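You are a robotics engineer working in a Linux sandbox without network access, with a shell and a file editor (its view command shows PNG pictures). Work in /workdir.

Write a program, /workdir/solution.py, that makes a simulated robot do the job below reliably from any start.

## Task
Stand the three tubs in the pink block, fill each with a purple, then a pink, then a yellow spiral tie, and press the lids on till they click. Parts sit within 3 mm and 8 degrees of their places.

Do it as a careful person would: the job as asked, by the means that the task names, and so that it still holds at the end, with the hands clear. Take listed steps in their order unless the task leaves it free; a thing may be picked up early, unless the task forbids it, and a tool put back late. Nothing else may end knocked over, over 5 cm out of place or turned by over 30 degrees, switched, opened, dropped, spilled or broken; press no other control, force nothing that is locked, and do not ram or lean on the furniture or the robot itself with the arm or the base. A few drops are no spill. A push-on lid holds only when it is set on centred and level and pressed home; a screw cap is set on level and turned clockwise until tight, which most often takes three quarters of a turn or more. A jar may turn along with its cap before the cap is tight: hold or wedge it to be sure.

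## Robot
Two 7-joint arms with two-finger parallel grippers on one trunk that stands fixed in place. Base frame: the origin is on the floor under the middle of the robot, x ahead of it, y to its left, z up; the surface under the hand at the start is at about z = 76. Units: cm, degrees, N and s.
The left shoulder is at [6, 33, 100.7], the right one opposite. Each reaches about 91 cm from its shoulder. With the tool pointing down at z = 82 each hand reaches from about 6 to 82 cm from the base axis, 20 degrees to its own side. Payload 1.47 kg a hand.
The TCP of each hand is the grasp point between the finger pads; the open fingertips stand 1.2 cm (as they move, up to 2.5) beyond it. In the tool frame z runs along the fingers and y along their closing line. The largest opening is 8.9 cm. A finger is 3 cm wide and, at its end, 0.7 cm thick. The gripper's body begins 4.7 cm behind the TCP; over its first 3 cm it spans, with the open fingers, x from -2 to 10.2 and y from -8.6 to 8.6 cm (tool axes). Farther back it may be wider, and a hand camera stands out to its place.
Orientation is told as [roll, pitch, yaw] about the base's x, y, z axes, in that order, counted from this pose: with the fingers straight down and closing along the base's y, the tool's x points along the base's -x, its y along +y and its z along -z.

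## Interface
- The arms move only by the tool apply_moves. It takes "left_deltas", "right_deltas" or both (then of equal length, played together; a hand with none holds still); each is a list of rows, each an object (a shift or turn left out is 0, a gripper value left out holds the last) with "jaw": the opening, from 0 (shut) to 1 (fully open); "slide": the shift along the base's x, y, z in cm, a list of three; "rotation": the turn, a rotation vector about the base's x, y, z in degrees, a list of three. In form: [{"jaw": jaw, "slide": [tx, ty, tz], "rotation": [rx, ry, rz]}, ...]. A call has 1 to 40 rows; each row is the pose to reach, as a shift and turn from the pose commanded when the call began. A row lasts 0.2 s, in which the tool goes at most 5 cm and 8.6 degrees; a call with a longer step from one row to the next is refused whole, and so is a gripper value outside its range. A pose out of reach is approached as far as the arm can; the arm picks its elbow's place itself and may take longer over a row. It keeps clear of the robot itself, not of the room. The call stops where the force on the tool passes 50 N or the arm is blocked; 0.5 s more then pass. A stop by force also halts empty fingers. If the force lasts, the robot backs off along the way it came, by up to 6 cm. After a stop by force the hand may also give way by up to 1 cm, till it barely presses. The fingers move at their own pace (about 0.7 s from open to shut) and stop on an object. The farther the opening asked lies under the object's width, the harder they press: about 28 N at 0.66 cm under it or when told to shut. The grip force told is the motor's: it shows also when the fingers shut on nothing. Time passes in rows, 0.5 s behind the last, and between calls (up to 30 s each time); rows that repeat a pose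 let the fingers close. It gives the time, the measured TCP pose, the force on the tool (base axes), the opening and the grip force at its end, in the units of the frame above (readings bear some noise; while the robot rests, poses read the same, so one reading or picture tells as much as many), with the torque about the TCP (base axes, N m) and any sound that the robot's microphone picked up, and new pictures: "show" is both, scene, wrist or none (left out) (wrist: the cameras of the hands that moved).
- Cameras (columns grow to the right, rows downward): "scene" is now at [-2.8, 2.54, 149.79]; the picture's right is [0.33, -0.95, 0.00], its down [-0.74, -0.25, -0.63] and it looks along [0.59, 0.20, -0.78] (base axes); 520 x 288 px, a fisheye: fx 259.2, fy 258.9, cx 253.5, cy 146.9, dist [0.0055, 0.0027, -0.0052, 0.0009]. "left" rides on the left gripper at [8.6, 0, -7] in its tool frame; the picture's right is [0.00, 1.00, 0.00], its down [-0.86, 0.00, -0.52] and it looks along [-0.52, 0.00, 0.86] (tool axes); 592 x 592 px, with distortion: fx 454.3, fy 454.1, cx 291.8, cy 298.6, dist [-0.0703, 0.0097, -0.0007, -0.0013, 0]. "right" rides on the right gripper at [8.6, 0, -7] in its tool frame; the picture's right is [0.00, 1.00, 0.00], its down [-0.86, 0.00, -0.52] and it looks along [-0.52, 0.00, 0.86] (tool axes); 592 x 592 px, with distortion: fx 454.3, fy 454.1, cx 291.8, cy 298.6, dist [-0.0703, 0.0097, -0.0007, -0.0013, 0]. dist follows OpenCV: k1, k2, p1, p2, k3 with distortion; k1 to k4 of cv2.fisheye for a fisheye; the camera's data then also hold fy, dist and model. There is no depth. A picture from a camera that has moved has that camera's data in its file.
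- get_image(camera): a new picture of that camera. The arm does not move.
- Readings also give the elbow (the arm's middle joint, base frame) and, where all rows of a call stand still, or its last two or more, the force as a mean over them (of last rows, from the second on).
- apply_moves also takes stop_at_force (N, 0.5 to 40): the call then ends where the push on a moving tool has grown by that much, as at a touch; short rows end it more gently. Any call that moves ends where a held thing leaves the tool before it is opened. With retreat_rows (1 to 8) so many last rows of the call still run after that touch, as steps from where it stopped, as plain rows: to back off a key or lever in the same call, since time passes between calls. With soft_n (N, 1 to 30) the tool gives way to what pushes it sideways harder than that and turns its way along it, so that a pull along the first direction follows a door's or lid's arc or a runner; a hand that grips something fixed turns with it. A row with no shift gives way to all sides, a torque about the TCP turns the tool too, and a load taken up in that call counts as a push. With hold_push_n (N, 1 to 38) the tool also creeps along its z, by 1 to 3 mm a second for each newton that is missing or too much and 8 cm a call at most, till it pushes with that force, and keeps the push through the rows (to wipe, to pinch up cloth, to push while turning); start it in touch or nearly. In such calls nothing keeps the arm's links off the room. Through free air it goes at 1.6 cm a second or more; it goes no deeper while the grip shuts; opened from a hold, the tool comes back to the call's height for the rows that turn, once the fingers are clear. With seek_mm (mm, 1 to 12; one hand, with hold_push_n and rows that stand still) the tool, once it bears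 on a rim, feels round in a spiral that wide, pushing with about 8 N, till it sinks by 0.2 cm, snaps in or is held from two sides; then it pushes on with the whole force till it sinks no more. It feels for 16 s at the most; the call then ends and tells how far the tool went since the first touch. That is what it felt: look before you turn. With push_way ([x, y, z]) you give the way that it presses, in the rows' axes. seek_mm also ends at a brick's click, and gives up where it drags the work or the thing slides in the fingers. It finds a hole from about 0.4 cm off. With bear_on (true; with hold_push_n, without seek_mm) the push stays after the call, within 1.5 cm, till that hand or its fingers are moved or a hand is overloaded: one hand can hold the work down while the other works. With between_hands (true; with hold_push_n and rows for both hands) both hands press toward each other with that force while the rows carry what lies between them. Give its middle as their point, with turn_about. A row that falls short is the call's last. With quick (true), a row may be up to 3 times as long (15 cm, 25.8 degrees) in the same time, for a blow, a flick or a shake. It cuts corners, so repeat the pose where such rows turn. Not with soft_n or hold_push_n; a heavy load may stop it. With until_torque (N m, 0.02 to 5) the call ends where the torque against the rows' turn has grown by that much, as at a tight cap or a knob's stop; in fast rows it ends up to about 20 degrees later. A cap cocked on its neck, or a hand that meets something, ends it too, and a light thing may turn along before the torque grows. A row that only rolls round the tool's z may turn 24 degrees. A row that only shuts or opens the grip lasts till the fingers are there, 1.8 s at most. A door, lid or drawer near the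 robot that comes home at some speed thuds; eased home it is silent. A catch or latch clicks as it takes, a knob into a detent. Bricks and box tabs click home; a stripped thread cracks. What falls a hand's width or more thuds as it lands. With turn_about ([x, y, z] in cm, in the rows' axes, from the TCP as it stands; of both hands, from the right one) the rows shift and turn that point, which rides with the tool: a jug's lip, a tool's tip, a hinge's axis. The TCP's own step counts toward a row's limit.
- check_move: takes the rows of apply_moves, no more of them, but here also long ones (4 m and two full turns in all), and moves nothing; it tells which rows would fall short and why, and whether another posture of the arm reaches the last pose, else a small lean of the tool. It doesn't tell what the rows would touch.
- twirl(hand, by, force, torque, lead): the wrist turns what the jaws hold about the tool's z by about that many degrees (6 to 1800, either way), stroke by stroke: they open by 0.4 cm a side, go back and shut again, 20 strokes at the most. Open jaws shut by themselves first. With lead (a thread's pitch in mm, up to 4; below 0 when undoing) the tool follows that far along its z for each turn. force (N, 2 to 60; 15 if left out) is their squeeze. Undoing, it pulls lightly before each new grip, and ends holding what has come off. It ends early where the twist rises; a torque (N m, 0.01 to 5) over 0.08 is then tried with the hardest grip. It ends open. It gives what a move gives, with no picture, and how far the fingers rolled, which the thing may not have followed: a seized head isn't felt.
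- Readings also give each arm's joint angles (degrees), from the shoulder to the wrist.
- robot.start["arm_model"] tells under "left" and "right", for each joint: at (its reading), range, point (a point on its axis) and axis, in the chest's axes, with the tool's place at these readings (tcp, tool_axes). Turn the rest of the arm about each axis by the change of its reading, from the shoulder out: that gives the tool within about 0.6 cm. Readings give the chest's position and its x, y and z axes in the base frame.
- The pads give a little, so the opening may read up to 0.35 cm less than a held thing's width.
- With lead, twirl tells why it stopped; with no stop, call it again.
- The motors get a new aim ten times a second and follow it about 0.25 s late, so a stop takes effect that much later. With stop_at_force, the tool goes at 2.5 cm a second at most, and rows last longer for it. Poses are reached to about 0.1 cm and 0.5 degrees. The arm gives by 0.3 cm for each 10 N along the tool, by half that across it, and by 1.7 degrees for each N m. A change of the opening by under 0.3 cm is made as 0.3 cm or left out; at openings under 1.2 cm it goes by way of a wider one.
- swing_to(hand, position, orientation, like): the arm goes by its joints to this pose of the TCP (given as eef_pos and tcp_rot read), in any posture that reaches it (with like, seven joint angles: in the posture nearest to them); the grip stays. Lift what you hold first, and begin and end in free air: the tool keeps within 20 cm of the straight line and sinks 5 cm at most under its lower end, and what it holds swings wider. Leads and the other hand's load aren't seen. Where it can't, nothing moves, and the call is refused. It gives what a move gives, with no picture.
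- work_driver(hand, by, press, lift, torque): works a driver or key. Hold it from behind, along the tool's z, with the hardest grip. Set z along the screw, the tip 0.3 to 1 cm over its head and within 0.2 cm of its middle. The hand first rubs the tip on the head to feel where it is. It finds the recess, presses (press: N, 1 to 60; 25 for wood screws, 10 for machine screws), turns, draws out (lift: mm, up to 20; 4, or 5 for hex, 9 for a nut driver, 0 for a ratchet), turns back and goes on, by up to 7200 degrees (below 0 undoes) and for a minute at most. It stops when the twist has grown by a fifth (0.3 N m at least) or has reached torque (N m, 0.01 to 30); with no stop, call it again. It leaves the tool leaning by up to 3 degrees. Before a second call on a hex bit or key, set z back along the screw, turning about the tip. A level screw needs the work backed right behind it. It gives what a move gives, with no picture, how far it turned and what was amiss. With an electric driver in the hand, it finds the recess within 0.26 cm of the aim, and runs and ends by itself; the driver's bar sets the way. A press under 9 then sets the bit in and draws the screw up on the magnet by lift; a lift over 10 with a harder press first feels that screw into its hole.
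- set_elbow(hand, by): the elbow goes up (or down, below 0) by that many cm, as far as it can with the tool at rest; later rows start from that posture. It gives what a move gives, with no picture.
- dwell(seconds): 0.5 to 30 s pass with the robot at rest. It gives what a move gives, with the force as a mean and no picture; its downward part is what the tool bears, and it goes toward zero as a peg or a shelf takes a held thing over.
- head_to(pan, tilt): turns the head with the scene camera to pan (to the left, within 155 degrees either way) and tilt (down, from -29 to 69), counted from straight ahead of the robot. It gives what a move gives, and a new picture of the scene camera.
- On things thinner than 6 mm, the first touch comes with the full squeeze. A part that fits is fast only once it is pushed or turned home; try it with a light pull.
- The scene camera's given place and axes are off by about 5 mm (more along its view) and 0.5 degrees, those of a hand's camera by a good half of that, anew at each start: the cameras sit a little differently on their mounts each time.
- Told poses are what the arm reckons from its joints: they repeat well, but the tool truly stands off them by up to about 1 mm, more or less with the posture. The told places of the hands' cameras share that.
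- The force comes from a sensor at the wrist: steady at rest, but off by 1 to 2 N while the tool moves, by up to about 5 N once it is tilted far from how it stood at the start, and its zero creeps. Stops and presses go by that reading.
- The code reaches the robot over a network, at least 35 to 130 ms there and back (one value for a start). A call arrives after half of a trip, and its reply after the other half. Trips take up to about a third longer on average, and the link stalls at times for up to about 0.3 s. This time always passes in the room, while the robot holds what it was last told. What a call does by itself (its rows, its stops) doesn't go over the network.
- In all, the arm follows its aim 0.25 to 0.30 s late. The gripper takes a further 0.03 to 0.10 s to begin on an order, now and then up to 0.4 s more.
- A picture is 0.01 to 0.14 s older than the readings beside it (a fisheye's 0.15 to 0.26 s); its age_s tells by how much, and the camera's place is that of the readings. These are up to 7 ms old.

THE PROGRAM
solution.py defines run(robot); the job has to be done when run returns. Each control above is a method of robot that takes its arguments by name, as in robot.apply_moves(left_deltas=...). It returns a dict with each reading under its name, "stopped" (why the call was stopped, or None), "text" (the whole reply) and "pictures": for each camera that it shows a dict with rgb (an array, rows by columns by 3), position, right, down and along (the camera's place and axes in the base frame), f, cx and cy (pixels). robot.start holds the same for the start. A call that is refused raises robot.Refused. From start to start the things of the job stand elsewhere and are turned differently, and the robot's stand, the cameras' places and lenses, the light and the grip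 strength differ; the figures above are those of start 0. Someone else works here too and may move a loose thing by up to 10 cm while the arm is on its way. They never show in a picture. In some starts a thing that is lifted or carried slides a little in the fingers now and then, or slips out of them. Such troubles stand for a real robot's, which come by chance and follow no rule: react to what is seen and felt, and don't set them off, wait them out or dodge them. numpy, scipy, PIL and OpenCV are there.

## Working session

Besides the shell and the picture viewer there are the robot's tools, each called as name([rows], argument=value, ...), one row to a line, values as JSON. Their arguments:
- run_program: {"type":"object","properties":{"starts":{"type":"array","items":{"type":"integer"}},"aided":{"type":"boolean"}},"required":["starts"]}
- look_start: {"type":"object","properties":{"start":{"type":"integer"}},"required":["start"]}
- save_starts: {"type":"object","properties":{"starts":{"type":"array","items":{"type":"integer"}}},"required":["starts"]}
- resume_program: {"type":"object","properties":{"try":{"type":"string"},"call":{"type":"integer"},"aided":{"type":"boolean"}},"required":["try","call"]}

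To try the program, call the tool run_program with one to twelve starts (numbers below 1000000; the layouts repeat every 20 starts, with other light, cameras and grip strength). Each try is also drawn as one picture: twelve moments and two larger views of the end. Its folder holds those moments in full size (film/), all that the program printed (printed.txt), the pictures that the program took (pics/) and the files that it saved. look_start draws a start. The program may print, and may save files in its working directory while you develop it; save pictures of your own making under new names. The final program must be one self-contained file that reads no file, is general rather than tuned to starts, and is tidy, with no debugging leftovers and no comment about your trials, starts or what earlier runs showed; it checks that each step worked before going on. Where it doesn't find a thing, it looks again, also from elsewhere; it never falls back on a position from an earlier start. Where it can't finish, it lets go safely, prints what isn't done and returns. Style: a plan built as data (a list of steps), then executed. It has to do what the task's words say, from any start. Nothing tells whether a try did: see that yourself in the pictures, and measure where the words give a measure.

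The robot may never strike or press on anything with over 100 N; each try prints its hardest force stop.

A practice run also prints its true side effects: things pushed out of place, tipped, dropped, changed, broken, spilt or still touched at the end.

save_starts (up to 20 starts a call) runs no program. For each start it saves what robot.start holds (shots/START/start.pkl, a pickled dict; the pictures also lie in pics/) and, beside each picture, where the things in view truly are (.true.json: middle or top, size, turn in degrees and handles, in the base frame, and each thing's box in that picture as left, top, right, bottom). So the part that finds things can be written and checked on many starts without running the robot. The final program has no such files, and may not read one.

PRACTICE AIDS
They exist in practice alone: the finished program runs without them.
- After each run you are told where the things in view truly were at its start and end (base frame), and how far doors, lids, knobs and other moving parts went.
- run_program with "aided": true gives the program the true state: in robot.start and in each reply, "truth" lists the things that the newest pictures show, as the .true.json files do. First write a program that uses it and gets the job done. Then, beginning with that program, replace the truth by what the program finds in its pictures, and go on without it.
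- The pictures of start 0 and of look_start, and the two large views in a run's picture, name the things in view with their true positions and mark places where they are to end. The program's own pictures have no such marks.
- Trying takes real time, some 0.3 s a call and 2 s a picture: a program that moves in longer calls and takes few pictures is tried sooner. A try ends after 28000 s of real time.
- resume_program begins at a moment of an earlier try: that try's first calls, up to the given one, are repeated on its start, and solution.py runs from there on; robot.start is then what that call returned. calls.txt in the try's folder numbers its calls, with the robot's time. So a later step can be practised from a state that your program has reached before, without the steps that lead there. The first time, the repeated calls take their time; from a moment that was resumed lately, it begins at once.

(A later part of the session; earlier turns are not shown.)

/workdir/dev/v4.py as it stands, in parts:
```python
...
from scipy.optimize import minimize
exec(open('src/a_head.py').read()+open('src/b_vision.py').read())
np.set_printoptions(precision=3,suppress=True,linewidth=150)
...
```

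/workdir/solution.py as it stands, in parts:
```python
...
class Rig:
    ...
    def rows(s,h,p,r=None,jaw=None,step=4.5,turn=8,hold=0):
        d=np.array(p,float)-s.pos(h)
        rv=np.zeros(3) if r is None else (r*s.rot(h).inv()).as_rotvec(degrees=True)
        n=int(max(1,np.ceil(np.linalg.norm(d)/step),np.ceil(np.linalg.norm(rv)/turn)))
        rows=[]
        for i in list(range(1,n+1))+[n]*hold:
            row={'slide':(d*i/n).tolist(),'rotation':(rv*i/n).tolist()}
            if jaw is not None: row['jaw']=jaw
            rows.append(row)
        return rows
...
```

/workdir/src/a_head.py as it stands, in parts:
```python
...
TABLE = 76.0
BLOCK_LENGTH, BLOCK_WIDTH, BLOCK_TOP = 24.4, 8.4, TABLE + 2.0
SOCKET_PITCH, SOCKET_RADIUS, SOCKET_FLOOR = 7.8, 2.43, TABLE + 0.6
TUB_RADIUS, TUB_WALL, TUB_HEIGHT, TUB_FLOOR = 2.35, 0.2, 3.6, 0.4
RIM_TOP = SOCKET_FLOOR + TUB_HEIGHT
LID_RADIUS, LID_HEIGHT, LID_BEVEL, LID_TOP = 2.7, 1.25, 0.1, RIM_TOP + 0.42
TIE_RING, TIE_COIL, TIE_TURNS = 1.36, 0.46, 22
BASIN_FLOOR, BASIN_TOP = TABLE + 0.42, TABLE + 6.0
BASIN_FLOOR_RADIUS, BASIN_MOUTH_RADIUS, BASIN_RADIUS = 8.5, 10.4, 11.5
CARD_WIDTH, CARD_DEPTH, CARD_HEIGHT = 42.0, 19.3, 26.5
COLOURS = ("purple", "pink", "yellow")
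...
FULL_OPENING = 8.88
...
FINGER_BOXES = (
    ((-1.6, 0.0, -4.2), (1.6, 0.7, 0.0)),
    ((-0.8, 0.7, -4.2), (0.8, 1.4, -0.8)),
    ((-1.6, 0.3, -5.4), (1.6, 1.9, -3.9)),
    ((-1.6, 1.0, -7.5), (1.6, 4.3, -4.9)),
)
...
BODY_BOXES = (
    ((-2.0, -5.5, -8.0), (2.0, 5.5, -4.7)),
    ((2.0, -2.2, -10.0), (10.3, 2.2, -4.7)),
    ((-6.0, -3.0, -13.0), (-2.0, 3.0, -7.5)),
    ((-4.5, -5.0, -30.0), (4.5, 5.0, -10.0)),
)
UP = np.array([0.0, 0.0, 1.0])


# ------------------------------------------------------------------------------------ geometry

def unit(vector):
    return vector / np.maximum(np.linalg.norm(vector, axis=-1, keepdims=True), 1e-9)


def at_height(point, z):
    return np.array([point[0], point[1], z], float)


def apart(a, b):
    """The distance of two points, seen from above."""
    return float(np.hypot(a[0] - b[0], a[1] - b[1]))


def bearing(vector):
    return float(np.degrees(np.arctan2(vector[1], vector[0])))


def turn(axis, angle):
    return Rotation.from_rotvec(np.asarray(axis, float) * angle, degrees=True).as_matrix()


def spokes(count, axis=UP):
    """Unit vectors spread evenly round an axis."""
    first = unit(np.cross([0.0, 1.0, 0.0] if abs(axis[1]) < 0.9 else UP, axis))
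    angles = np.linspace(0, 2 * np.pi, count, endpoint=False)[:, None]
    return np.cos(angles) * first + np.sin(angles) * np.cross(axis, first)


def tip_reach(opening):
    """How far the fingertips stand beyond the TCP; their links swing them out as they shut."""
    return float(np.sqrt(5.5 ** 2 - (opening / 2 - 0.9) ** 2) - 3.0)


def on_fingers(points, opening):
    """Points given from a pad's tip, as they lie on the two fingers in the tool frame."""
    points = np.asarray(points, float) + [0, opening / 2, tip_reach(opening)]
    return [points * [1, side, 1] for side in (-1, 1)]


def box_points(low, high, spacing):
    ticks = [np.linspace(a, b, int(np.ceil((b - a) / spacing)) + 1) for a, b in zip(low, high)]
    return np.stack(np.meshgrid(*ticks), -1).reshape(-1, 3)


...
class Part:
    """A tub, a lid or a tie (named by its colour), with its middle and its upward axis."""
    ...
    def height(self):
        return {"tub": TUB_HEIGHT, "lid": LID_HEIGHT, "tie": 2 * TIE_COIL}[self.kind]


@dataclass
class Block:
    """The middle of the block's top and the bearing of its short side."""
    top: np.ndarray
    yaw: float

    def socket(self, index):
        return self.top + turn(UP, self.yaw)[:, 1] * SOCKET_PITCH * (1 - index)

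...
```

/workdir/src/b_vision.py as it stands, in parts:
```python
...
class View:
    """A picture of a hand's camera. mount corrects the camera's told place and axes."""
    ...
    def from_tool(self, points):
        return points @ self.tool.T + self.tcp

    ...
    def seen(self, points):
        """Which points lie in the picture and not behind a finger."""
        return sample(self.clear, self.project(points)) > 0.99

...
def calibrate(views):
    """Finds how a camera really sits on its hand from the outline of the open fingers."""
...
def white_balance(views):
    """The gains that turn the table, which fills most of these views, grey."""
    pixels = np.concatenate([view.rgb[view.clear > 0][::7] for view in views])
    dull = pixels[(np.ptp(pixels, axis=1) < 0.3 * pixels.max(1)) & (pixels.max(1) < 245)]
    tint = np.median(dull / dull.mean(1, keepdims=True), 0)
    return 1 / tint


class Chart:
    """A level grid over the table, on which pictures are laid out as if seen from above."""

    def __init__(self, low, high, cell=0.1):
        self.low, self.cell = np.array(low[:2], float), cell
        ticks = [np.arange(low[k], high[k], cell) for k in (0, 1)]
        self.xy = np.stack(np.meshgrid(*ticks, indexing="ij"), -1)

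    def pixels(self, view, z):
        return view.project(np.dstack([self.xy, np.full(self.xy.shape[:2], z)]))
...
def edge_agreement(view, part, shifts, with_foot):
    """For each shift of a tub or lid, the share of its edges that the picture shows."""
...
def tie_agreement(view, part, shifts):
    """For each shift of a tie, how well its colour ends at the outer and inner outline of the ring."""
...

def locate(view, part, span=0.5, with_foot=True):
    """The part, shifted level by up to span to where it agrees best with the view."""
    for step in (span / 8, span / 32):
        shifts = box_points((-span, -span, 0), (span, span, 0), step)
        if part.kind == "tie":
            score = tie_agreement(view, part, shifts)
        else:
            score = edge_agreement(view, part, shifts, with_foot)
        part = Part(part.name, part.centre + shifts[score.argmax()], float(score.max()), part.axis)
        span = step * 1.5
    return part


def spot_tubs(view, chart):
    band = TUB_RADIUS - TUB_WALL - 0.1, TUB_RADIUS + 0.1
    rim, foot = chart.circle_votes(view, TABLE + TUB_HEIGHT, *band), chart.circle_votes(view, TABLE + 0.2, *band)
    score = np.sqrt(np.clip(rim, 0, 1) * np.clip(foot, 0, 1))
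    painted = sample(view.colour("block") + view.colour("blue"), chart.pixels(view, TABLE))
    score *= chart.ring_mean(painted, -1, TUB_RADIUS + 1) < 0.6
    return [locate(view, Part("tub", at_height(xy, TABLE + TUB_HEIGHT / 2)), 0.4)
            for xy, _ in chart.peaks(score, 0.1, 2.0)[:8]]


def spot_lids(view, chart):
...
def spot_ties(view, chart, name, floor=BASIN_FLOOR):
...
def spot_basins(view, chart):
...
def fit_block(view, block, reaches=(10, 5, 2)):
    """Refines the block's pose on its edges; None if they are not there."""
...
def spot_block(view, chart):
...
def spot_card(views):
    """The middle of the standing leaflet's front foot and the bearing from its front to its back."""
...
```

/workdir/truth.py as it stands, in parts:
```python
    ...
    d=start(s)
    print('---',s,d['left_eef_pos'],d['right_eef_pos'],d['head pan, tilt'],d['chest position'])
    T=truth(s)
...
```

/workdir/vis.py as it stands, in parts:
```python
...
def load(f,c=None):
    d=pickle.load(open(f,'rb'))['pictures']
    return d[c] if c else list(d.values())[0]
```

```bash
cd /workdir; python3 - <<'E'
s=open('src/b_vision.py').read()
a=s.index('def locate(');b=s.index('def spot_tubs')
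s=s[:a]+'''def best_shift(view, part, shifts, with_foot=True):
    if part.kind == "tie":
        score = tie_agreement(view, part, shifts)
    else:
        score = edge_agreement(view, part, shifts, with_foot)
    return Part(part.name, part.centre + shifts[score.argmax()], float(score.max()), part.axis)


def locate(view, part, span=0.5, with_foot=True):
    """The part, shifted level by up to span to where it agrees best with the view."""
    for step in (span / 8, span / 32):
        part = best_shift(view, part, box_points((-span, -span, 0), (span, span, 0), step), with_foot)
        span = step * 1.5
    return part


def locate_held(view, part):
    """A held part's pose, allowing for a slide between the pads and a swing about their closing line."""
    closing, sight = view.tool[:, 1], unit(part.centre - view.eye)
    ways = np.array([np.cross(closing, sight), closing, 3 * sight])
    for spans, step, swings in (((1.2, 0, 0.32), 0.04, np.arange(-32, 33, 4)),
                                ((0.1, 0.08, 0.1), 0.02, np.arange(-4, 5, 2)),
                                ((0.03, 0.01, 0.03), 0.01, np.arange(-1.5, 1.6, 0.5))):
        shifts = box_points(-np.array(spans), spans, step) @ ways
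        tries = [best_shift(view, Part(part.name, part.centre, axis=turn(closing, swing) @ part.axis), shifts)
                 for swing in swings]
        part = max(tries, key=lambda each: each.score)
    return part


'''+s[b:]
open('src/b_vision.py','w').write(s)
s=open('src/a_head.py').read()
s=s.replace("= 8.5, 10.4, 11.5","= 8.7, 10.4, 11.5").replace("2.7, 1.25, 0.1,","2.7, 1.25, 0.11,")
s=s.replace('''        return {"tub": TUB_HEIGHT, "lid": LID_HEIGHT, "tie": 2 * TIE_COIL}[self.kind]
''','''        return {"tub": TUB_HEIGHT, "lid": LID_HEIGHT, "tie": 2 * TIE_COIL}[self.kind]

    @property
    def tilt(self):
        return float(np.degrees(np.arccos(np.clip(self.axis[2], -1, 1))))

    def hull(self):
        """Points round the part's top and bottom."""
        ring = self.centre + self.radius * spokes(16, self.axis)
        return np.concatenate([ring + end * self.height / 2 * self.axis for end in (-1, 1)])
''')
s=s.replace('''UP = np.array([0.0, 0.0, 1.0])
''','''UP = np.array([0.0, 0.0, 1.0])
REACH = 69.0
# For each kind of part: the opening that fits round it, the opening asked to hold it,
# and how far above its underside the fingertips take it.
GRIPS = {"tub": (5.9, 4.22, 1.75), "lid": (6.5, 5.0, 0.25), "tie": (4.6, 3.22, 0.12)}

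# Hand poses (x, y, z, roll, pitch, yaw) from which the table is surveyed, and where a hand waits.
LOOKOUTS = {
    "right": ((54, -14, 108, 0, 0, 0), (32, -14, 112, 0, 0, 0)),
    "left": ((38, 48, 112, 0, 0, 40), (55, 42, 108, 0, 0, 25), (48, 18, 111, 0, 0, 0), (30, 16, 110, 0, 0, 0)),
}
RESTS = {"right": (32, -50, 112, 0, 0, -55), "left": (32, 52, 112, 0, 0, 55)}
''')
open('src/a_head.py','w').write(s)
E
cat > src/c_world.py <<'E'
# ------------------------------------------------------------------------- what is on the table

class Scene:
    """What the cameras have shown of the table so far."""

    def __init__(self):
        self.block, self.card, self.basins, self.loose, self.fitted = None, None, [], [], []

    def note_basins(self, view):
        chart = Chart(view.tcp - 36, view.tcp + 36, 0.2)
        for centre, score in spot_basins(view, chart):
            known = [each for each in self.basins if apart(each[0], centre) < 1.5 * BASIN_RADIUS]
            if not known or score > known[0][1] - 0.1 or apart(known[0][0], centre) > 1:
                self.basins = [each for each in self.basins if apart(each[0], centre) >= 1.5 * BASIN_RADIUS]
                self.basins.append((centre, score))

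    def note_block(self, view):
        """Finds the block anew, first where it was; None if this view does not show it."""
        block = self.block and fit_block(view, self.block)
        block = block or spot_block(view, Chart(view.tcp - 45, view.tcp + 45, 0.25))
        self.block = block or self.block
        return block

    def note_parts(self, view):
        """Replaces what was known of the loose parts by what this view shows, and returns that."""
        height = view.eye[2] - TABLE
        middle = view.eye + view.axes[:, 2] * height * 0.95
        chart = Chart(middle - 0.8 * height, middle + 0.8 * height, min(0.1, height / 300))
        found = [lid for lid in spot_lids(view, chart) if lid.score > 0.6]
        for name in COLOURS + ("black",):
            ties = [self.grounded(view, tie) for tie in spot_ties(view, chart, name)]
            found += [tie for tie in ties if tie.score > 0.12 and self.block_gap(tie.centre) > 1]
        for tub in sorted(spot_tubs(view, chart), key=lambda each: -each.score):
            free = all(apart(tub.centre, other.centre) > TUB_RADIUS + other.radius - 0.3 for other in found)
            if tub.score > 0.33 and free and self.block_gap(tub.centre) > TUB_RADIUS - 0.4:
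                found.append(tub)
        found = [part for part in found if not self.behind_card(view, part.centre)]

        def outdated(old):
            if any(apart(old.centre, new.centre) < 2.5 for new in found):
                return True
            return apart(old.centre, view.eye) < 0.8 * height and view.seen(old.hull()).all()

        self.loose = [old for old in self.loose if not outdated(old)] + found
        return found

    def grounded(self, view, tie):
        """A tie, moved along the line of sight onto the basin's floor or the table."""
        in_basin = any(apart(centre, tie.centre) < BASIN_MOUTH_RADIUS for centre, _ in self.basins)
        z = (BASIN_FLOOR if in_basin else TABLE) + TIE_COIL
        sight = tie.centre - view.eye
        return locate(view, Part(tie.name, view.eye + sight * (z - view.eye[2]) / sight[2]), 0.3)

    def behind_card(self, view, point):
        return self.card_gap(np.linspace(view.eye, point, 40)).min() < 0

    def seat(self, name, socket):
        """A part as it is to sit in that socket."""
        if name == "tub":
            z = SOCKET_FLOOR + TUB_HEIGHT / 2
        elif name == "lid":
            z = LID_TOP - LID_HEIGHT / 2
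        else:
            z = SOCKET_FLOOR + TUB_FLOOR + TIE_COIL * (2 * COLOURS.index(name) + 1)
        return Part(name, self.block.socket(socket) + (z - BLOCK_TOP) * UP)

    def block_gap(self, points):
        local = (points - self.block.top) @ turn(UP, self.block.yaw)
        beyond = np.stack([np.abs(local[..., 0]) - BLOCK_WIDTH / 2,
                           np.abs(local[..., 1]) - BLOCK_LENGTH / 2, local[..., 2]])
        return beyond.max(0)

    def card_gap(self, points):
        if self.card is None:
            return np.full(len(points), np.inf)
        x, y, z = ((points - self.card[0]) @ turn(UP, self.card[1])).T
        normal = unit(np.array([CARD_HEIGHT, CARD_DEPTH / 2]))
        off_face = (np.abs(x - CARD_DEPTH / 2) - CARD_DEPTH / 2) * normal[0] + z * normal[1]
        return np.maximum.reduce([off_face, np.abs(y) - CARD_WIDTH / 2, z - CARD_HEIGHT])

    def clearance(self, points, apart_from=None):
        """The least distance of these points from anything that stands on the table."""
        gaps = [self.block_gap(points) + 1.0 * (points[:, 2] > BLOCK_TOP + 0.3), self.card_gap(points) - 0.5]
        z = points[:, 2]
        for centre, _ in self.basins:
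            radius = np.hypot(*(points[:, :2] - centre).T)
            inner = np.interp(z, [BASIN_FLOOR, BASIN_FLOOR + 1, BASIN_TOP],
                              [BASIN_FLOOR_RADIUS, BASIN_FLOOR_RADIUS + 0.6, BASIN_MOUTH_RADIUS])
            gaps.append(np.maximum.reduce([inner - radius, radius - BASIN_RADIUS - 0.3, z - BASIN_TOP]))
        for part in self.loose + [self.seat(*each) for each in self.fitted]:
            if apart_from is None or apart(part.centre, apart_from) > 1:
                radius = np.hypot(*(points - part.centre)[:, :2].T)
                gaps.append(np.maximum(radius - part.radius, z - part.hull()[:, 2].max()))
        return float(min(gap.min() for gap in gaps))


# ------------------------------------------------------------------------------------- the arms

class Trouble(Exception):
    """A step did not go as meant; it may be tried again."""


def tool_axes(pose):
    return Rotation.from_euler("xyz", pose[3:], degrees=True).as_matrix() * [-1, 1, -1]


def lifted(pose, by):
    return pose + [0, 0, by, 0, 0, 0]


def raised_to(pose, z):
    return lifted(pose, max(0.0, z - pose[2]))


def hand_points(opening):
    """Points that fill the hand, in the tool frame."""
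    fingers = np.concatenate([box_points(low, high, 1.1) for low, high in FINGER_BOXES])
    return np.concatenate(on_fingers(fingers, opening) + [box_points(*box, 3.0) for box in BODY_BOXES])


class Arm:
    """One arm with its camera. Poses are (x, y, z, roll, pitch, yaw); the yaw is not wrapped."""

    def __init__(self, robot, side):
        self.robot, self.side, self.reply = robot, side, robot.start
        self.shoulder = np.add(robot.start["arm_model"][side]["point"][0], robot.start["chest position"])
        self.mount, self.balance = np.zeros(6), np.ones(3)
        self.aim = np.r_[self.reading("eef_pos"), self.reading("tcp_rot")].astype(float)
        self.load = None
        self.sounds = ""

    def reading(self, name):
        return self.reply[f"{self.side}_{name}"]

    def pose(self):
        pose = np.r_[self.reading("eef_pos"), self.reading("tcp_rot")].astype(float)
        pose[5] = self.aim[5] + (pose[5] - self.aim[5] + 180) % 360 - 180
        return pose

    def yaws(self, point):
        """The yaws that the wrist allows over a point: the camera cannot face the shoulder."""
        return bearing(point - self.shoulder) + np.arange(14, 216, 4) * (1 if self.side == "left" else -1)

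    def row(self, pose):
        rotation = Rotation.from_matrix(tool_axes(pose) @ tool_axes(self.aim).T)
        return {"slide": (pose - self.aim)[:3].tolist(), "rotation": rotation.as_rotvec(degrees=True).tolist()}

    def steps(self, path, pace, swing=8.0):
        """The poses along a path from the present aim, at most pace and swing apart."""
        poses = [self.aim]
        for goal in path:
            change = goal - poses[-1]
            count = int(np.ceil(max(np.linalg.norm(change[:3]) / pace, np.abs(change[3:]).sum() / swing)))
            poses.extend(np.linspace(poses[-1], goal, count + 1)[1:])
        return poses[1:] or poses

    def can_follow(self, path):
        rows = [self.row(pose) for pose in self.steps(path, 25, 60)]
        return "fall short" not in self.robot.check_move(**{f"{self.side}_deltas": rows})["text"]

    def move(self, path, pace=4.0, opening=None, pause=0, touch=None):
        """Follows a path. With touch, it ends at that force, and the result tells whether it did."""
        poses = self.steps(path, pace)
        poses += poses[-1:] * pause
        jaw = {} if opening is None else {"jaw": min(1.0, opening / FULL_OPENING)}
        options = {"stop_at_force": touch} if touch else {}
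        for first in range(0, len(poses), 40):
            part = poses[first:first + 40]
            options[f"{self.side}_deltas"] = [dict(self.row(pose), **jaw) for pose in part]
            self.reply = self.robot.apply_moves(**options)
            self.sounds += str(self.reply.get("heard", ""))
            stopped = self.reply["stopped"]
            self.aim = part[len(part) // 2] if stopped else part[-1]
            error = np.abs(self.pose() - self.aim)
            astray = error[:3].max() > 0.6 or error[3:].max() > 3
            if stopped or (astray and not touch):
                self.aim = self.pose()
            if self.load and self.reading("opening") < GRIPS[self.load.kind][1] + 0.15:
                raise Trouble(f"the {self.load.kind} left the fingers")
            if stopped and touch:
                return True
            if stopped or (astray and not touch):
                raise Trouble(stopped or f"the {self.side} hand fell short")
        return False

    def set_fingers(self, opening):
        self.move([], opening=opening, pause=1)

    def picture(self):
        return self.robot.get_image(camera=self.side)["pictures"][self.side], self.reading("opening")

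    def look(self):
        return View(*self.picture(), self.mount, self.balance)

    def take(self, view, part):
        """Notes how a part sits in the hand."""
        self.load = Part(part.name, (part.centre - view.tcp) @ view.tool, part.score, part.axis @ view.tool)

    def held(self, view):
        return Part(self.load.name, view.from_tool(self.load.centre), self.load.score, view.tool @ self.load.axis)

    def release(self):
        opening = max(GRIPS[self.load.kind][0] - 0.2, self.reading("opening") + 0.6)
        self.load = None
        self.set_fingers(opening)


E
cat > src/d_job.py <<'E'
# -------------------------------------------------------------------------------------- the job

class Job:
    def __init__(self, robot):
        self.robot, self.scene = robot, Scene()
        self.arms = [Arm(robot, "right"), Arm(robot, "left")]

    # Getting about.

    def room(self, poses, points, apart_from=None):
        cloud = np.concatenate([points @ tool_axes(pose).T + pose[:3] for pose in poses])
        return self.scene.clearance(cloud, apart_from)

    def route(self, arm, goal):
        """The lowest plain way to a pose that keeps the hand and its load clear."""
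        if self.scene.block is None:
            return [raised_to(arm.aim, min(goal[2], 108)), goal]
        points = hand_points(arm.reading("opening") if arm.load else FULL_OPENING)
        points = np.concatenate([points, arm.load.hull()]) if arm.load else points
        routes = []
        for z in np.arange(min(arm.aim[2], goal[2]), 113, 1.5):
            start, end = raised_to(arm.aim, z), raised_to(goal, z)
            for back in (0, 7, 14):
                ends = [pose - [back * (pose[0] > 38), 0, 0, 0, 0, 0] for pose in (start, end)]
                path = [start, *ends, end]
                poses = [pose for pose in arm.steps(path, 3, 15) if pose[2] > z - 0.01]
                routes.append((self.room(poses, points), path + [goal]))
                if routes[-1][0] > 1.5:
                    return routes[-1][1]
        return max(routes, key=lambda route: route[0])[1]

    def make_way(self, arm):
        """Sends the other arm to its rest."""
        for other in self.arms:
            rest = np.array(RESTS[other.side], float)
            if other is not arm and np.abs(other.aim - rest).max() > 5:
                other.move(self.route(other, rest), pace=4.8)

    def travel(self, arm, goal, opening=None):
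        self.make_way(arm)
        arm.move(self.route(arm, np.array(goal, float)), pace=3.5 if arm.load else 4.8, opening=opening, pause=1)

    def grip_poses(self, arm, part):
        """The poses in which this hand can hold a part where it is, roomiest first."""
        opening, closed, lift = GRIPS[part.kind]
        z = part.centre[2] - part.height / 2 + lift + tip_reach(closed + 0.4)
        points, options = hand_points(opening), []
        for yaw in arm.yaws(part.centre):
            pose = np.r_[part.centre[:2], z, 0, 0, yaw]
            room = self.room([pose], points, part.centre)
            options.append((min(room, 1.2) - 0.002 * abs(yaw - self.scene.block.yaw), pose))
        return [pose for _, pose in sorted(options, key=lambda option: -option[0])]

    # Finding things.

    def survey(self):
        views = []
        for arm in self.arms:
            pictures = []
            for pose in LOOKOUTS[arm.side]:
                self.travel(arm, pose, FULL_OPENING)
                pictures.append(arm.picture())
            if not arm.mount.any():
                raw = [View(*picture, arm.mount, arm.balance) for picture in pictures]
                arm.mount, arm.balance = calibrate(raw), white_balance(raw)
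            views += [View(*picture, arm.mount, arm.balance) for picture in pictures]
        self.scene.card = spot_card(views)
        for view in views:
            self.scene.note_basins(view)
            self.scene.note_block(view)
        if self.scene.block is None:
            raise Trouble("the pink block is not in sight")
        parts = [part for view in views for part in self.scene.note_parts(view)]
        self.scene.loose = []
        for part in sorted(parts, key=lambda each: -each.score):
            if all(apart(part.centre, other.centre) > 3 for other in self.scene.loose):
                self.scene.loose.append(part)

    def choose(self, name):
        """The rightmost of the clearest parts of that name; the sockets are filled from the right."""
        if not any(part.name == name for part in self.scene.loose):
            self.survey()
        wanted = 3 - sum(each == name for each, _ in self.scene.fitted)
        parts = sorted((part for part in self.scene.loose if part.name == name), key=lambda each: -each.score)
        if not parts:
            raise Trouble("it is not in sight")
        return min(parts[:wanted], key=lambda part: part.centre[1])

    def find_again(self, view, part):
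        self.scene.note_basins(view)
        same = [each for each in self.scene.note_parts(view) if each.name == part.name]
        if part in self.scene.loose:
            self.scene.loose.remove(part)
        now = min(same, key=lambda each: apart(each.centre, part.centre), default=None)
        if now is None or apart(now.centre, part.centre) > 1.5:
            raise Trouble("it is no longer where it was seen")
        return now

    # Handling.

    def pick(self, arm, part):
        opening, closed, _ = GRIPS[part.kind]
        self.make_way(arm)
        for pose in self.grip_poses(arm, part)[::2]:
            if arm.can_follow(self.route(arm, lifted(pose, 8)) + [pose]):
                break
        else:
            raise Trouble("it is out of reach")
        self.travel(arm, lifted(pose, 8), opening)
        for above in (2.8, 0):
            view = arm.look()
            part = self.find_again(view, part)
            pose[:2] = (arm.pose()[:3] + part.centre - view.tcp)[:2]
            if above:
                arm.move([lifted(pose, above)], pace=2, pause=1)
            elif arm.move([raised_to(pose, arm.aim[2]), pose], pace=0.5, touch=4):
                if arm.aim[2] > pose[2] + 0.3:
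                    raise Trouble("the fingers met something")
                arm.move([lifted(arm.aim, 0.15)])
        arm.set_fingers(closed)
        if abs(arm.reading("opening") - 2 * part.radius) > 0.28:
            arm.set_fingers(opening)
            raise Trouble("the grip missed")
        self.scene.loose.remove(part)
        pose = arm.pose()
        arm.load = Part(part.name, np.array([0, 0, pose[2] - part.centre[2]]), axis=-UP)
        arm.move([lifted(arm.aim, 1.5)], pace=0.75)

    def holding_pose(self, arm, target):
        pose = self.grip_poses(arm, target)[0]
        pose[:3] = target.centre - tool_axes(pose) @ arm.load.centre
        return pose

    def free_spot(self):
        """An empty place on the table before the block that both hands reach."""
        block = self.scene.block
        spots = block.top + box_points((-22, -18, 0), (-8, 14, 0), 1.5)

        def merit(spot):
            stretch = max(apart(spot, arm.shoulder) for arm in self.arms)
            room = self.scene.clearance(at_height(spot, TABLE)[None])
            in_basin = any(apart(spot, centre) < BASIN_RADIUS for centre, _ in self.scene.basins)
            return min(room, 7) - 0.03 * apart(spot, block.top) - max(0, stretch - REACH + 4) - 20 * in_basin

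        return max(spots, key=merit)

    def set_down(self, arm):
        """Lays the load on the table."""
        part = Part(arm.load.name, at_height(self.free_spot(), TABLE + arm.load.height / 2))
        pose = self.holding_pose(arm, part)
        self.travel(arm, lifted(pose, 1.5))
        arm.move([lifted(pose, -0.1)], pace=0.25, touch=3)
        arm.move([lifted(arm.aim, 0.1)])
        arm.release()
        self.scene.loose.append(part)
        arm.move([lifted(pose, 5)], pace=1.5)
        return part

    def fetch(self, name, socket):
        """Picks a part up; the result is the arm that holds it and reaches the socket."""
        part, goal = self.choose(name), self.scene.block.socket(socket)

        def stretch(arm):
            return max(apart(part.centre, arm.shoulder), apart(goal, arm.shoulder))

        if min(map(stretch, self.arms)) > REACH:
            helper = min(self.arms, key=lambda arm: apart(part.centre, arm.shoulder))
            self.pick(helper, part)
            part = self.set_down(helper)
        arm = min(self.arms, key=stretch)
        self.pick(arm, part)
        return arm

    def line_up(self, arm, socket, underside):
        """Brings the load over a socket, level, with its underside at that height."""
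        name = arm.load.name
        seat = self.scene.seat(name, socket)
        rise = underside + seat.height / 2 - seat.centre[2]
        pose = self.holding_pose(arm, seat if seat.kind != "tie" else Part(name, seat.centre + rise * UP))
        pose[2] = seat.centre[2] + rise + arm.load.centre[2]
        over = raised_to(lifted(pose, 1.0), RIM_TOP + 3.4)
        before = over - np.r_[turn(UP, self.scene.block.yaw)[:, 0] * 8, 0, 0, 0]
        if seat.kind == "tie":
            self.travel(arm, before)
            arm.move([over], pace=2.5, pause=1)
        else:
            self.travel(arm, over)
        for attempt in range(5):
            view = arm.look()
            if not self.scene.note_block(view):
                raise Trouble("the block is not where it was seen")
            held = locate_held(view, arm.held(view))
            arm.take(view, held)
            error = at_height(self.scene.block.socket(socket), underside + held.height / 2) - held.centre
            error[2] += self.scene.block.top[2] - BLOCK_TOP
            if np.hypot(*error[:2]) < 0.06 + 0.02 * attempt and abs(error[2]) < 0.15:
                return error
            arm.move([arm.aim + np.r_[error[:2], 0, 0, 0, 0], arm.aim + np.r_[error, 0, 0, 0]], pace=0.6, pause=1)
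        return error * 0

    def inspect(self, arm, name, socket):
        """Rises, and finds a part in or on its socket."""
        arm.move([raised_to(arm.aim, RIM_TOP + 6)], pace=1.5, pause=1)
        view = arm.look()
        self.scene.note_block(view)
        seat = self.scene.seat(name, socket)
        part = locate(view, seat, with_foot=False)
        return part.score, apart(part.centre, seat.centre)

    # The steps.

    def stand_tub(self, name, socket):
        arm = self.fetch(name, socket)
        error = self.line_up(arm, socket, BLOCK_TOP + 0.25)
        home = arm.aim + np.r_[error[:2], error[2] + SOCKET_FLOOR - BLOCK_TOP - 0.25, 0, 0, 0]
        arm.move([lifted(home, -0.5)], pace=0.25, touch=4)
        if arm.pose()[2] > home[2] + 0.35:
            raise Trouble("the tub caught on the socket")
        arm.release()
        score, offset = self.inspect(arm, name, socket)
        self.scene.fitted.append((name, socket))

    def add_tie(self, name, socket):
        arm = self.fetch(name, socket)
        self.line_up(arm, socket, RIM_TOP + 0.1)
        arm.release()
        score, offset = self.inspect(arm, name, socket)
        self.scene.fitted.append((name, socket))

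    def close_tub(self, name, socket):
        arm = self.fetch(name, socket)
        arm.sounds = ""
        error = self.line_up(arm, socket, RIM_TOP + 0.25)
        home = arm.aim + np.r_[error[:2], error[2] + LID_TOP - LID_HEIGHT - RIM_TOP - 0.25, 0, 0, 0]
        arm.move([lifted(home, -0.4)], pace=0.2, touch=3)
        if arm.pose()[2] > home[2] + 0.45:
            raise Trouble("the lid caught on the rim")
        arm.release()
        score, offset = self.inspect(arm, name, socket)
        top = np.r_[self.scene.block.socket(socket)[:2], LID_TOP + tip_reach(2.4), 0, 0, arm.aim[5]]
        arm.move([lifted(top, 1.0)], pace=0.8, opening=2.4, pause=1)
        arm.move([lifted(top, -1.3)], pace=0.2, touch=27)
        arm.move([lifted(top, 4)], pace=1.5)
        if "snap" not in arm.sounds:
            raise Trouble("the lid did not click")
        self.scene.fitted.append((name, socket))

    def back_off(self):
        for arm in self.arms:
            if arm.load and arm.reading("opening") < GRIPS[arm.load.kind][1] + 0.15:
                arm.load = None
            if arm.aim[2] < 100:
                arm.move([raised_to(arm.aim, 86)], pace=1.5)
                if arm.load:
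                    self.set_down(arm)
                arm.move([raised_to(arm.aim, 94)], opening=FULL_OPENING, pause=1)
                self.scene.note_parts(arm.look())


PLAN = ([(Job.stand_tub, "tub", socket) for socket in (2, 1, 0)]
        + [(Job.add_tie, colour, socket) for colour in COLOURS for socket in (2, 1, 0)]
        + [(Job.close_tub, "lid", socket) for socket in (2, 1, 0)])


def run(robot):
    job = Job(robot)
    job.survey()
    for action, name, socket in PLAN:
        for attempt in range(3):
            try:
                action(job, name, socket)
                break
            except Trouble as trouble:
                print(name, socket, trouble)
                job.back_off()
        else:
            print("not done", name, socket)
            break
    job.make_way(None)
E
cat > src/z_debug.py <<'E'


# ---- development logging
import pickle as _pk, time as _time, traceback as _tb
np.set_printoptions(precision=2, suppress=True, linewidth=200)
_S = dict(n=0, truth=[], t=0, log=None, last={})
def _log(*a):
    if _S['log'] is None: _S['log'] = open('log.txt', 'w')
    print(f"[{_S['n']} {_S['t']}]", *a, file=_S['log'], flush=True)
_TN = {'tub': 'tie tub', 'lid': 'tub lid', 'tie': 'spiral hair tie'}
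def _true(p):
    c = [t for t in _S['truth'] if t['name'] == _TN[p.kind]]
    if not c: return ''
    t = min(c, key=lambda t: np.linalg.norm(t['centre'] - p.centre))
    return f" err{p.centre - t['centre']} ttilt {t['tilt']}"
def _fmt(x):
    if isinstance(x, Part): return f"<{x.name} {x.centre} s{x.score:.2f} t{x.tilt:.1f}{_true(x)}>"
    if isinstance(x, Arm): return x.side
    if isinstance(x, (View, Job, Scene)): return ''
    if isinstance(x, Block): return f"<block {x.top} {x.yaw:.1f}>"
    if isinstance(x, (list, tuple)): return '(' + ' '.join(map(_fmt, x)) + ')'
    if isinstance(x, float): return f'{x:.2f}'
    return str(x)
def _trace(owner, name, enter=False):
    if (name not in owner) if isinstance(owner, dict) else not hasattr(owner, name): return
    f = owner[name] if isinstance(owner, dict) else getattr(owner, name)
    def g(*a, **k):
        if enter: _log('>>', name, _fmt(a))
        try: r = f(*a, **k)
        except Trouble as e:
            _log('!!', name, e); raise
        if not enter: _log(name, '->', _fmt(r))
        return r
    if isinstance(owner, dict): owner[name] = g
    else: setattr(owner, name, g)
for _n in 'fetch pick set_down line_up back_off survey search right_up press tamp'.split(): _trace(Job, _n, True)
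for _n in 'choose find_again inspect line_up'.split(): _trace(Job, _n)
_trace(globals(), 'locate_held'); _trace(globals(), 'calibrate'); _trace(globals(), 'spot_card')
class _Spy:
    def __init__(s, r): s.r = r; s.start = r.start; s.Refused = r.Refused
    def __getattr__(s, name):
        def f(**k):
            r = getattr(s.r, name)(**k); _S['n'] += 1
            if 'time' in r: _S['t'] = r['time']; _S['last'] = r
            if name == 'get_image':
                _S['truth'] = r.get('truth', []); c = k['camera']
                arm = [a for a in _S['job'].arms if a.side == c]
                if arm: _pk.dump(dict(pic=r['pictures'][c], truth=_S['truth'], opening=arm[0].reading('opening'), mount=arm[0].mount, balance=arm[0].balance, side=c, load=arm[0].load and vars(arm[0].load), fitted=list(_S['job'].scene.fitted)), open(f"v{_S['n']:04d}.pkl", 'wb'))
                _log('pic', c)
            elif name == 'apply_moves':
                h = 'left' if 'left_deltas' in k else 'right'
                _log('   mv', h[0], len(k[h + '_deltas']), r[h + '_eef_pos'], r[h + '_tcp_rot'], 'F', r[h + '_contact_force'], 'o', r[h + '_opening'], r[h + '_grip_force'], 'q', np.round(r[h + '_joint angles']).astype(int), (r['stopped'] or '')[:90], r.get('heard', ''))
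            elif name == 'check_move': _log('   check', r['text'][:200])
            return r
        return f
_run, _init = run, Job.__init__
def _i(self, robot): _S['job'] = self; _init(self, robot)
Job.__init__ = _i
def run(robot):
    t0 = _time.time()
    try: _run(_Spy(robot))
    except Exception: _log(_tb.format_exc()); raise
    finally: _log('wall', round(_time.time() - t0), 'cpu', round(_time.process_time()))
E
cat > build.sh <<'E'
#!/bin/bash
cd /workdir; cat src/a_head.py src/b_vision.py src/c_world.py src/d_job.py > lib.py; cp lib.py solution.py
[ "$1" = final ] || cat src/z_debug.py >> solution.py
python3 -c "import solution"
E
chmod +x build.sh; ./build.sh; cat > dev/t_survey.py <<'E'
import sys; sys.path.insert(0,'/workdir')
from lib import *
import pickle,time
np.set_printoptions(precision=1,suppress=True,linewidth=150)
for s in [101,105,107,110]:
    t0=time.time();views=[]
    for h,ks in(('right','R2 R1'),('left','L3 L4 L2 L1')):
        P=[(pickle.load(open(f'runs/008_start{s}/{k}.pkl','rb'))['pictures'][h],8.88) for k in ks.split()]
        raw=[View(*p,np.zeros(6),np.ones(3)) for p in P];m,b=calibrate(raw),white_balance(raw);views+=[View(*p,m,b) for p in P]
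    sc=Scene();sc.card=spot_card(views)
    for v in views: sc.note_basins(v);sc.note_block(v)
    parts=[p for v in views for p in sc.note_parts(v)];L=[]
    for part in sorted(parts, key=lambda each: -each.score):
        if all(apart(part.centre, other.centre) > 3 for other in L):L.append(part)
    print(s,round(time.time()-t0),sc.card,sc.block,sc.basins);print([f'{p.name}{p.centre[:2]}{p.score:.2f}' for p in L])
E
python3 dev/t_survey.py
```

```text
101 8 (array([69.9, 13.3, 76. ]), np.float64(6.545454545454545)) Block(top=array([55.5, 14.2, 77.9]), yaw=np.float64(2.2098216291895785)) [(array([ 42.5, -12.2]), np.float64(0.5834906206374312)), (array([45.7, 45.3]), np.float64(0.6286012802836047))]
['lid[30.7 13.8]0.92', 'lid[34.5  5.7]0.87', 'lid[30.8 27.5]0.82', 'tub[40.3 28.9]0.66', 'tub[44.9 15.4]0.66', 'tub[ 71.6 -12.3]0.60', 'yellow[40.3 -6.7]0.33', 'yellow[ 47.6 -14.9]0.31', 'pink[41.4 41.4]0.31', 'pink[46.9 -8.1]0.30', 'yellow[46.8 51.1]0.29', 'purple[47.9 40.2]0.27', 'purple[51.4 46.2]0.25', 'purple[ 36.7 -12.5]0.25', 'pink[ 41.6 -17.7]0.25']
105 7 (array([58.4, 20.2, 76. ]), np.float64(-2.1090909090909076)) Block(top=array([50.8, 15. , 78. ]), yaw=np.float64(-1.5668860409087775)) [(array([ 41.1, -16.2]), np.float64(0.5457486165327786)), (array([35.3, 46.8]), np.float64(0.26609888080271626))]
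['lid[29.2 18.3]0.93', 'lid[26.9  4.3]0.88', 'lid[25.3 27.3]0.79', 'tub[40.7 29.3]0.66', 'tub[36.4  7.4]0.65', 'tub[37.9 18.2]0.56', 'yellow[ 38.9 -10.9]0.32', 'yellow[ 46.5 -19.1]0.32', 'yellow[35.9 53.5]0.30', 'pink[ 45.5 -12.4]0.29', 'pink[32.1 43.4]0.29', 'pink[ 40.2 -21.8]0.26', 'purple[38.9 43. ]0.25', 'purple[41.1 49.3]0.23', 'purple[ 35.7 -16.6]0.21', 'black[30.1 49.8]0.20']
107 6 (array([65.9, 25.2, 76. ]), np.float64(2.10909090909091)) Block(top=array([57.2, 25.7, 78. ]), yaw=np.float64(6.331810063058451)) [(array([ 49.2, -17.6]), np.float64(0.5215379306872269)), (array([47.4, 48.8]), np.float64(0.5971281515720556))]
['lid[46.4  4.7]0.92', 'lid[37.2  8.5]0.86', 'lid[37.3 19.7]0.81', 'tub[45.3 28.2]0.71', 'tub[48.1 15.9]0.67', 'tub[66.2 -3.7]0.64', 'yellow[50.  54.2]0.32', 'yellow[ 46.5 -12.3]0.31', 'yellow[ 54.3 -20.1]0.29', 'pink[ 48.2 -23.1]0.29', 'pink[ 53.2 -13.2]0.27', 'pink[42.5 46.3]0.27', 'purple[48.4 43.2]0.26', 'purple[53.1 48.2]0.23', 'black[43.3 53. ]0.21', 'purple[ 43.6 -18.5]0.19']
110 5 (array([70.1, 17.2, 76. ]), np.float64(5.090909090909092)) Block(top=array([59.2, 21.4, 77.8]), yaw=np.float64(-15.651697091965797)) [(array([39.5, -8.9]), np.float64(0.5564197218458347)), (array([40.4, 52.7]), np.float64(0.6609452884226672))]
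['lid[32.5  8.9]0.90', 'lid[45.8 33.3]0.81', 'lid[33.5 28.6]0.80', 'tub[61.5  1.5]0.68', 'tub[41.8 16.1]0.57', 'tub[63.1 41.2]0.53', 'yellow[ 44.5 -11.6]0.34', 'pink[43.7 -4.6]0.33', 'yellow[36.9 -3.4]0.33', 'yellow[41.  58.6]0.32', 'pink[36.7 48.3]0.27', 'purple[33.5 -9.2]0.27', 'purple[43.5 48. ]0.26', 'pink[ 38.6 -14.3]0.25', 'purple[46.  54.3]0.24']
```

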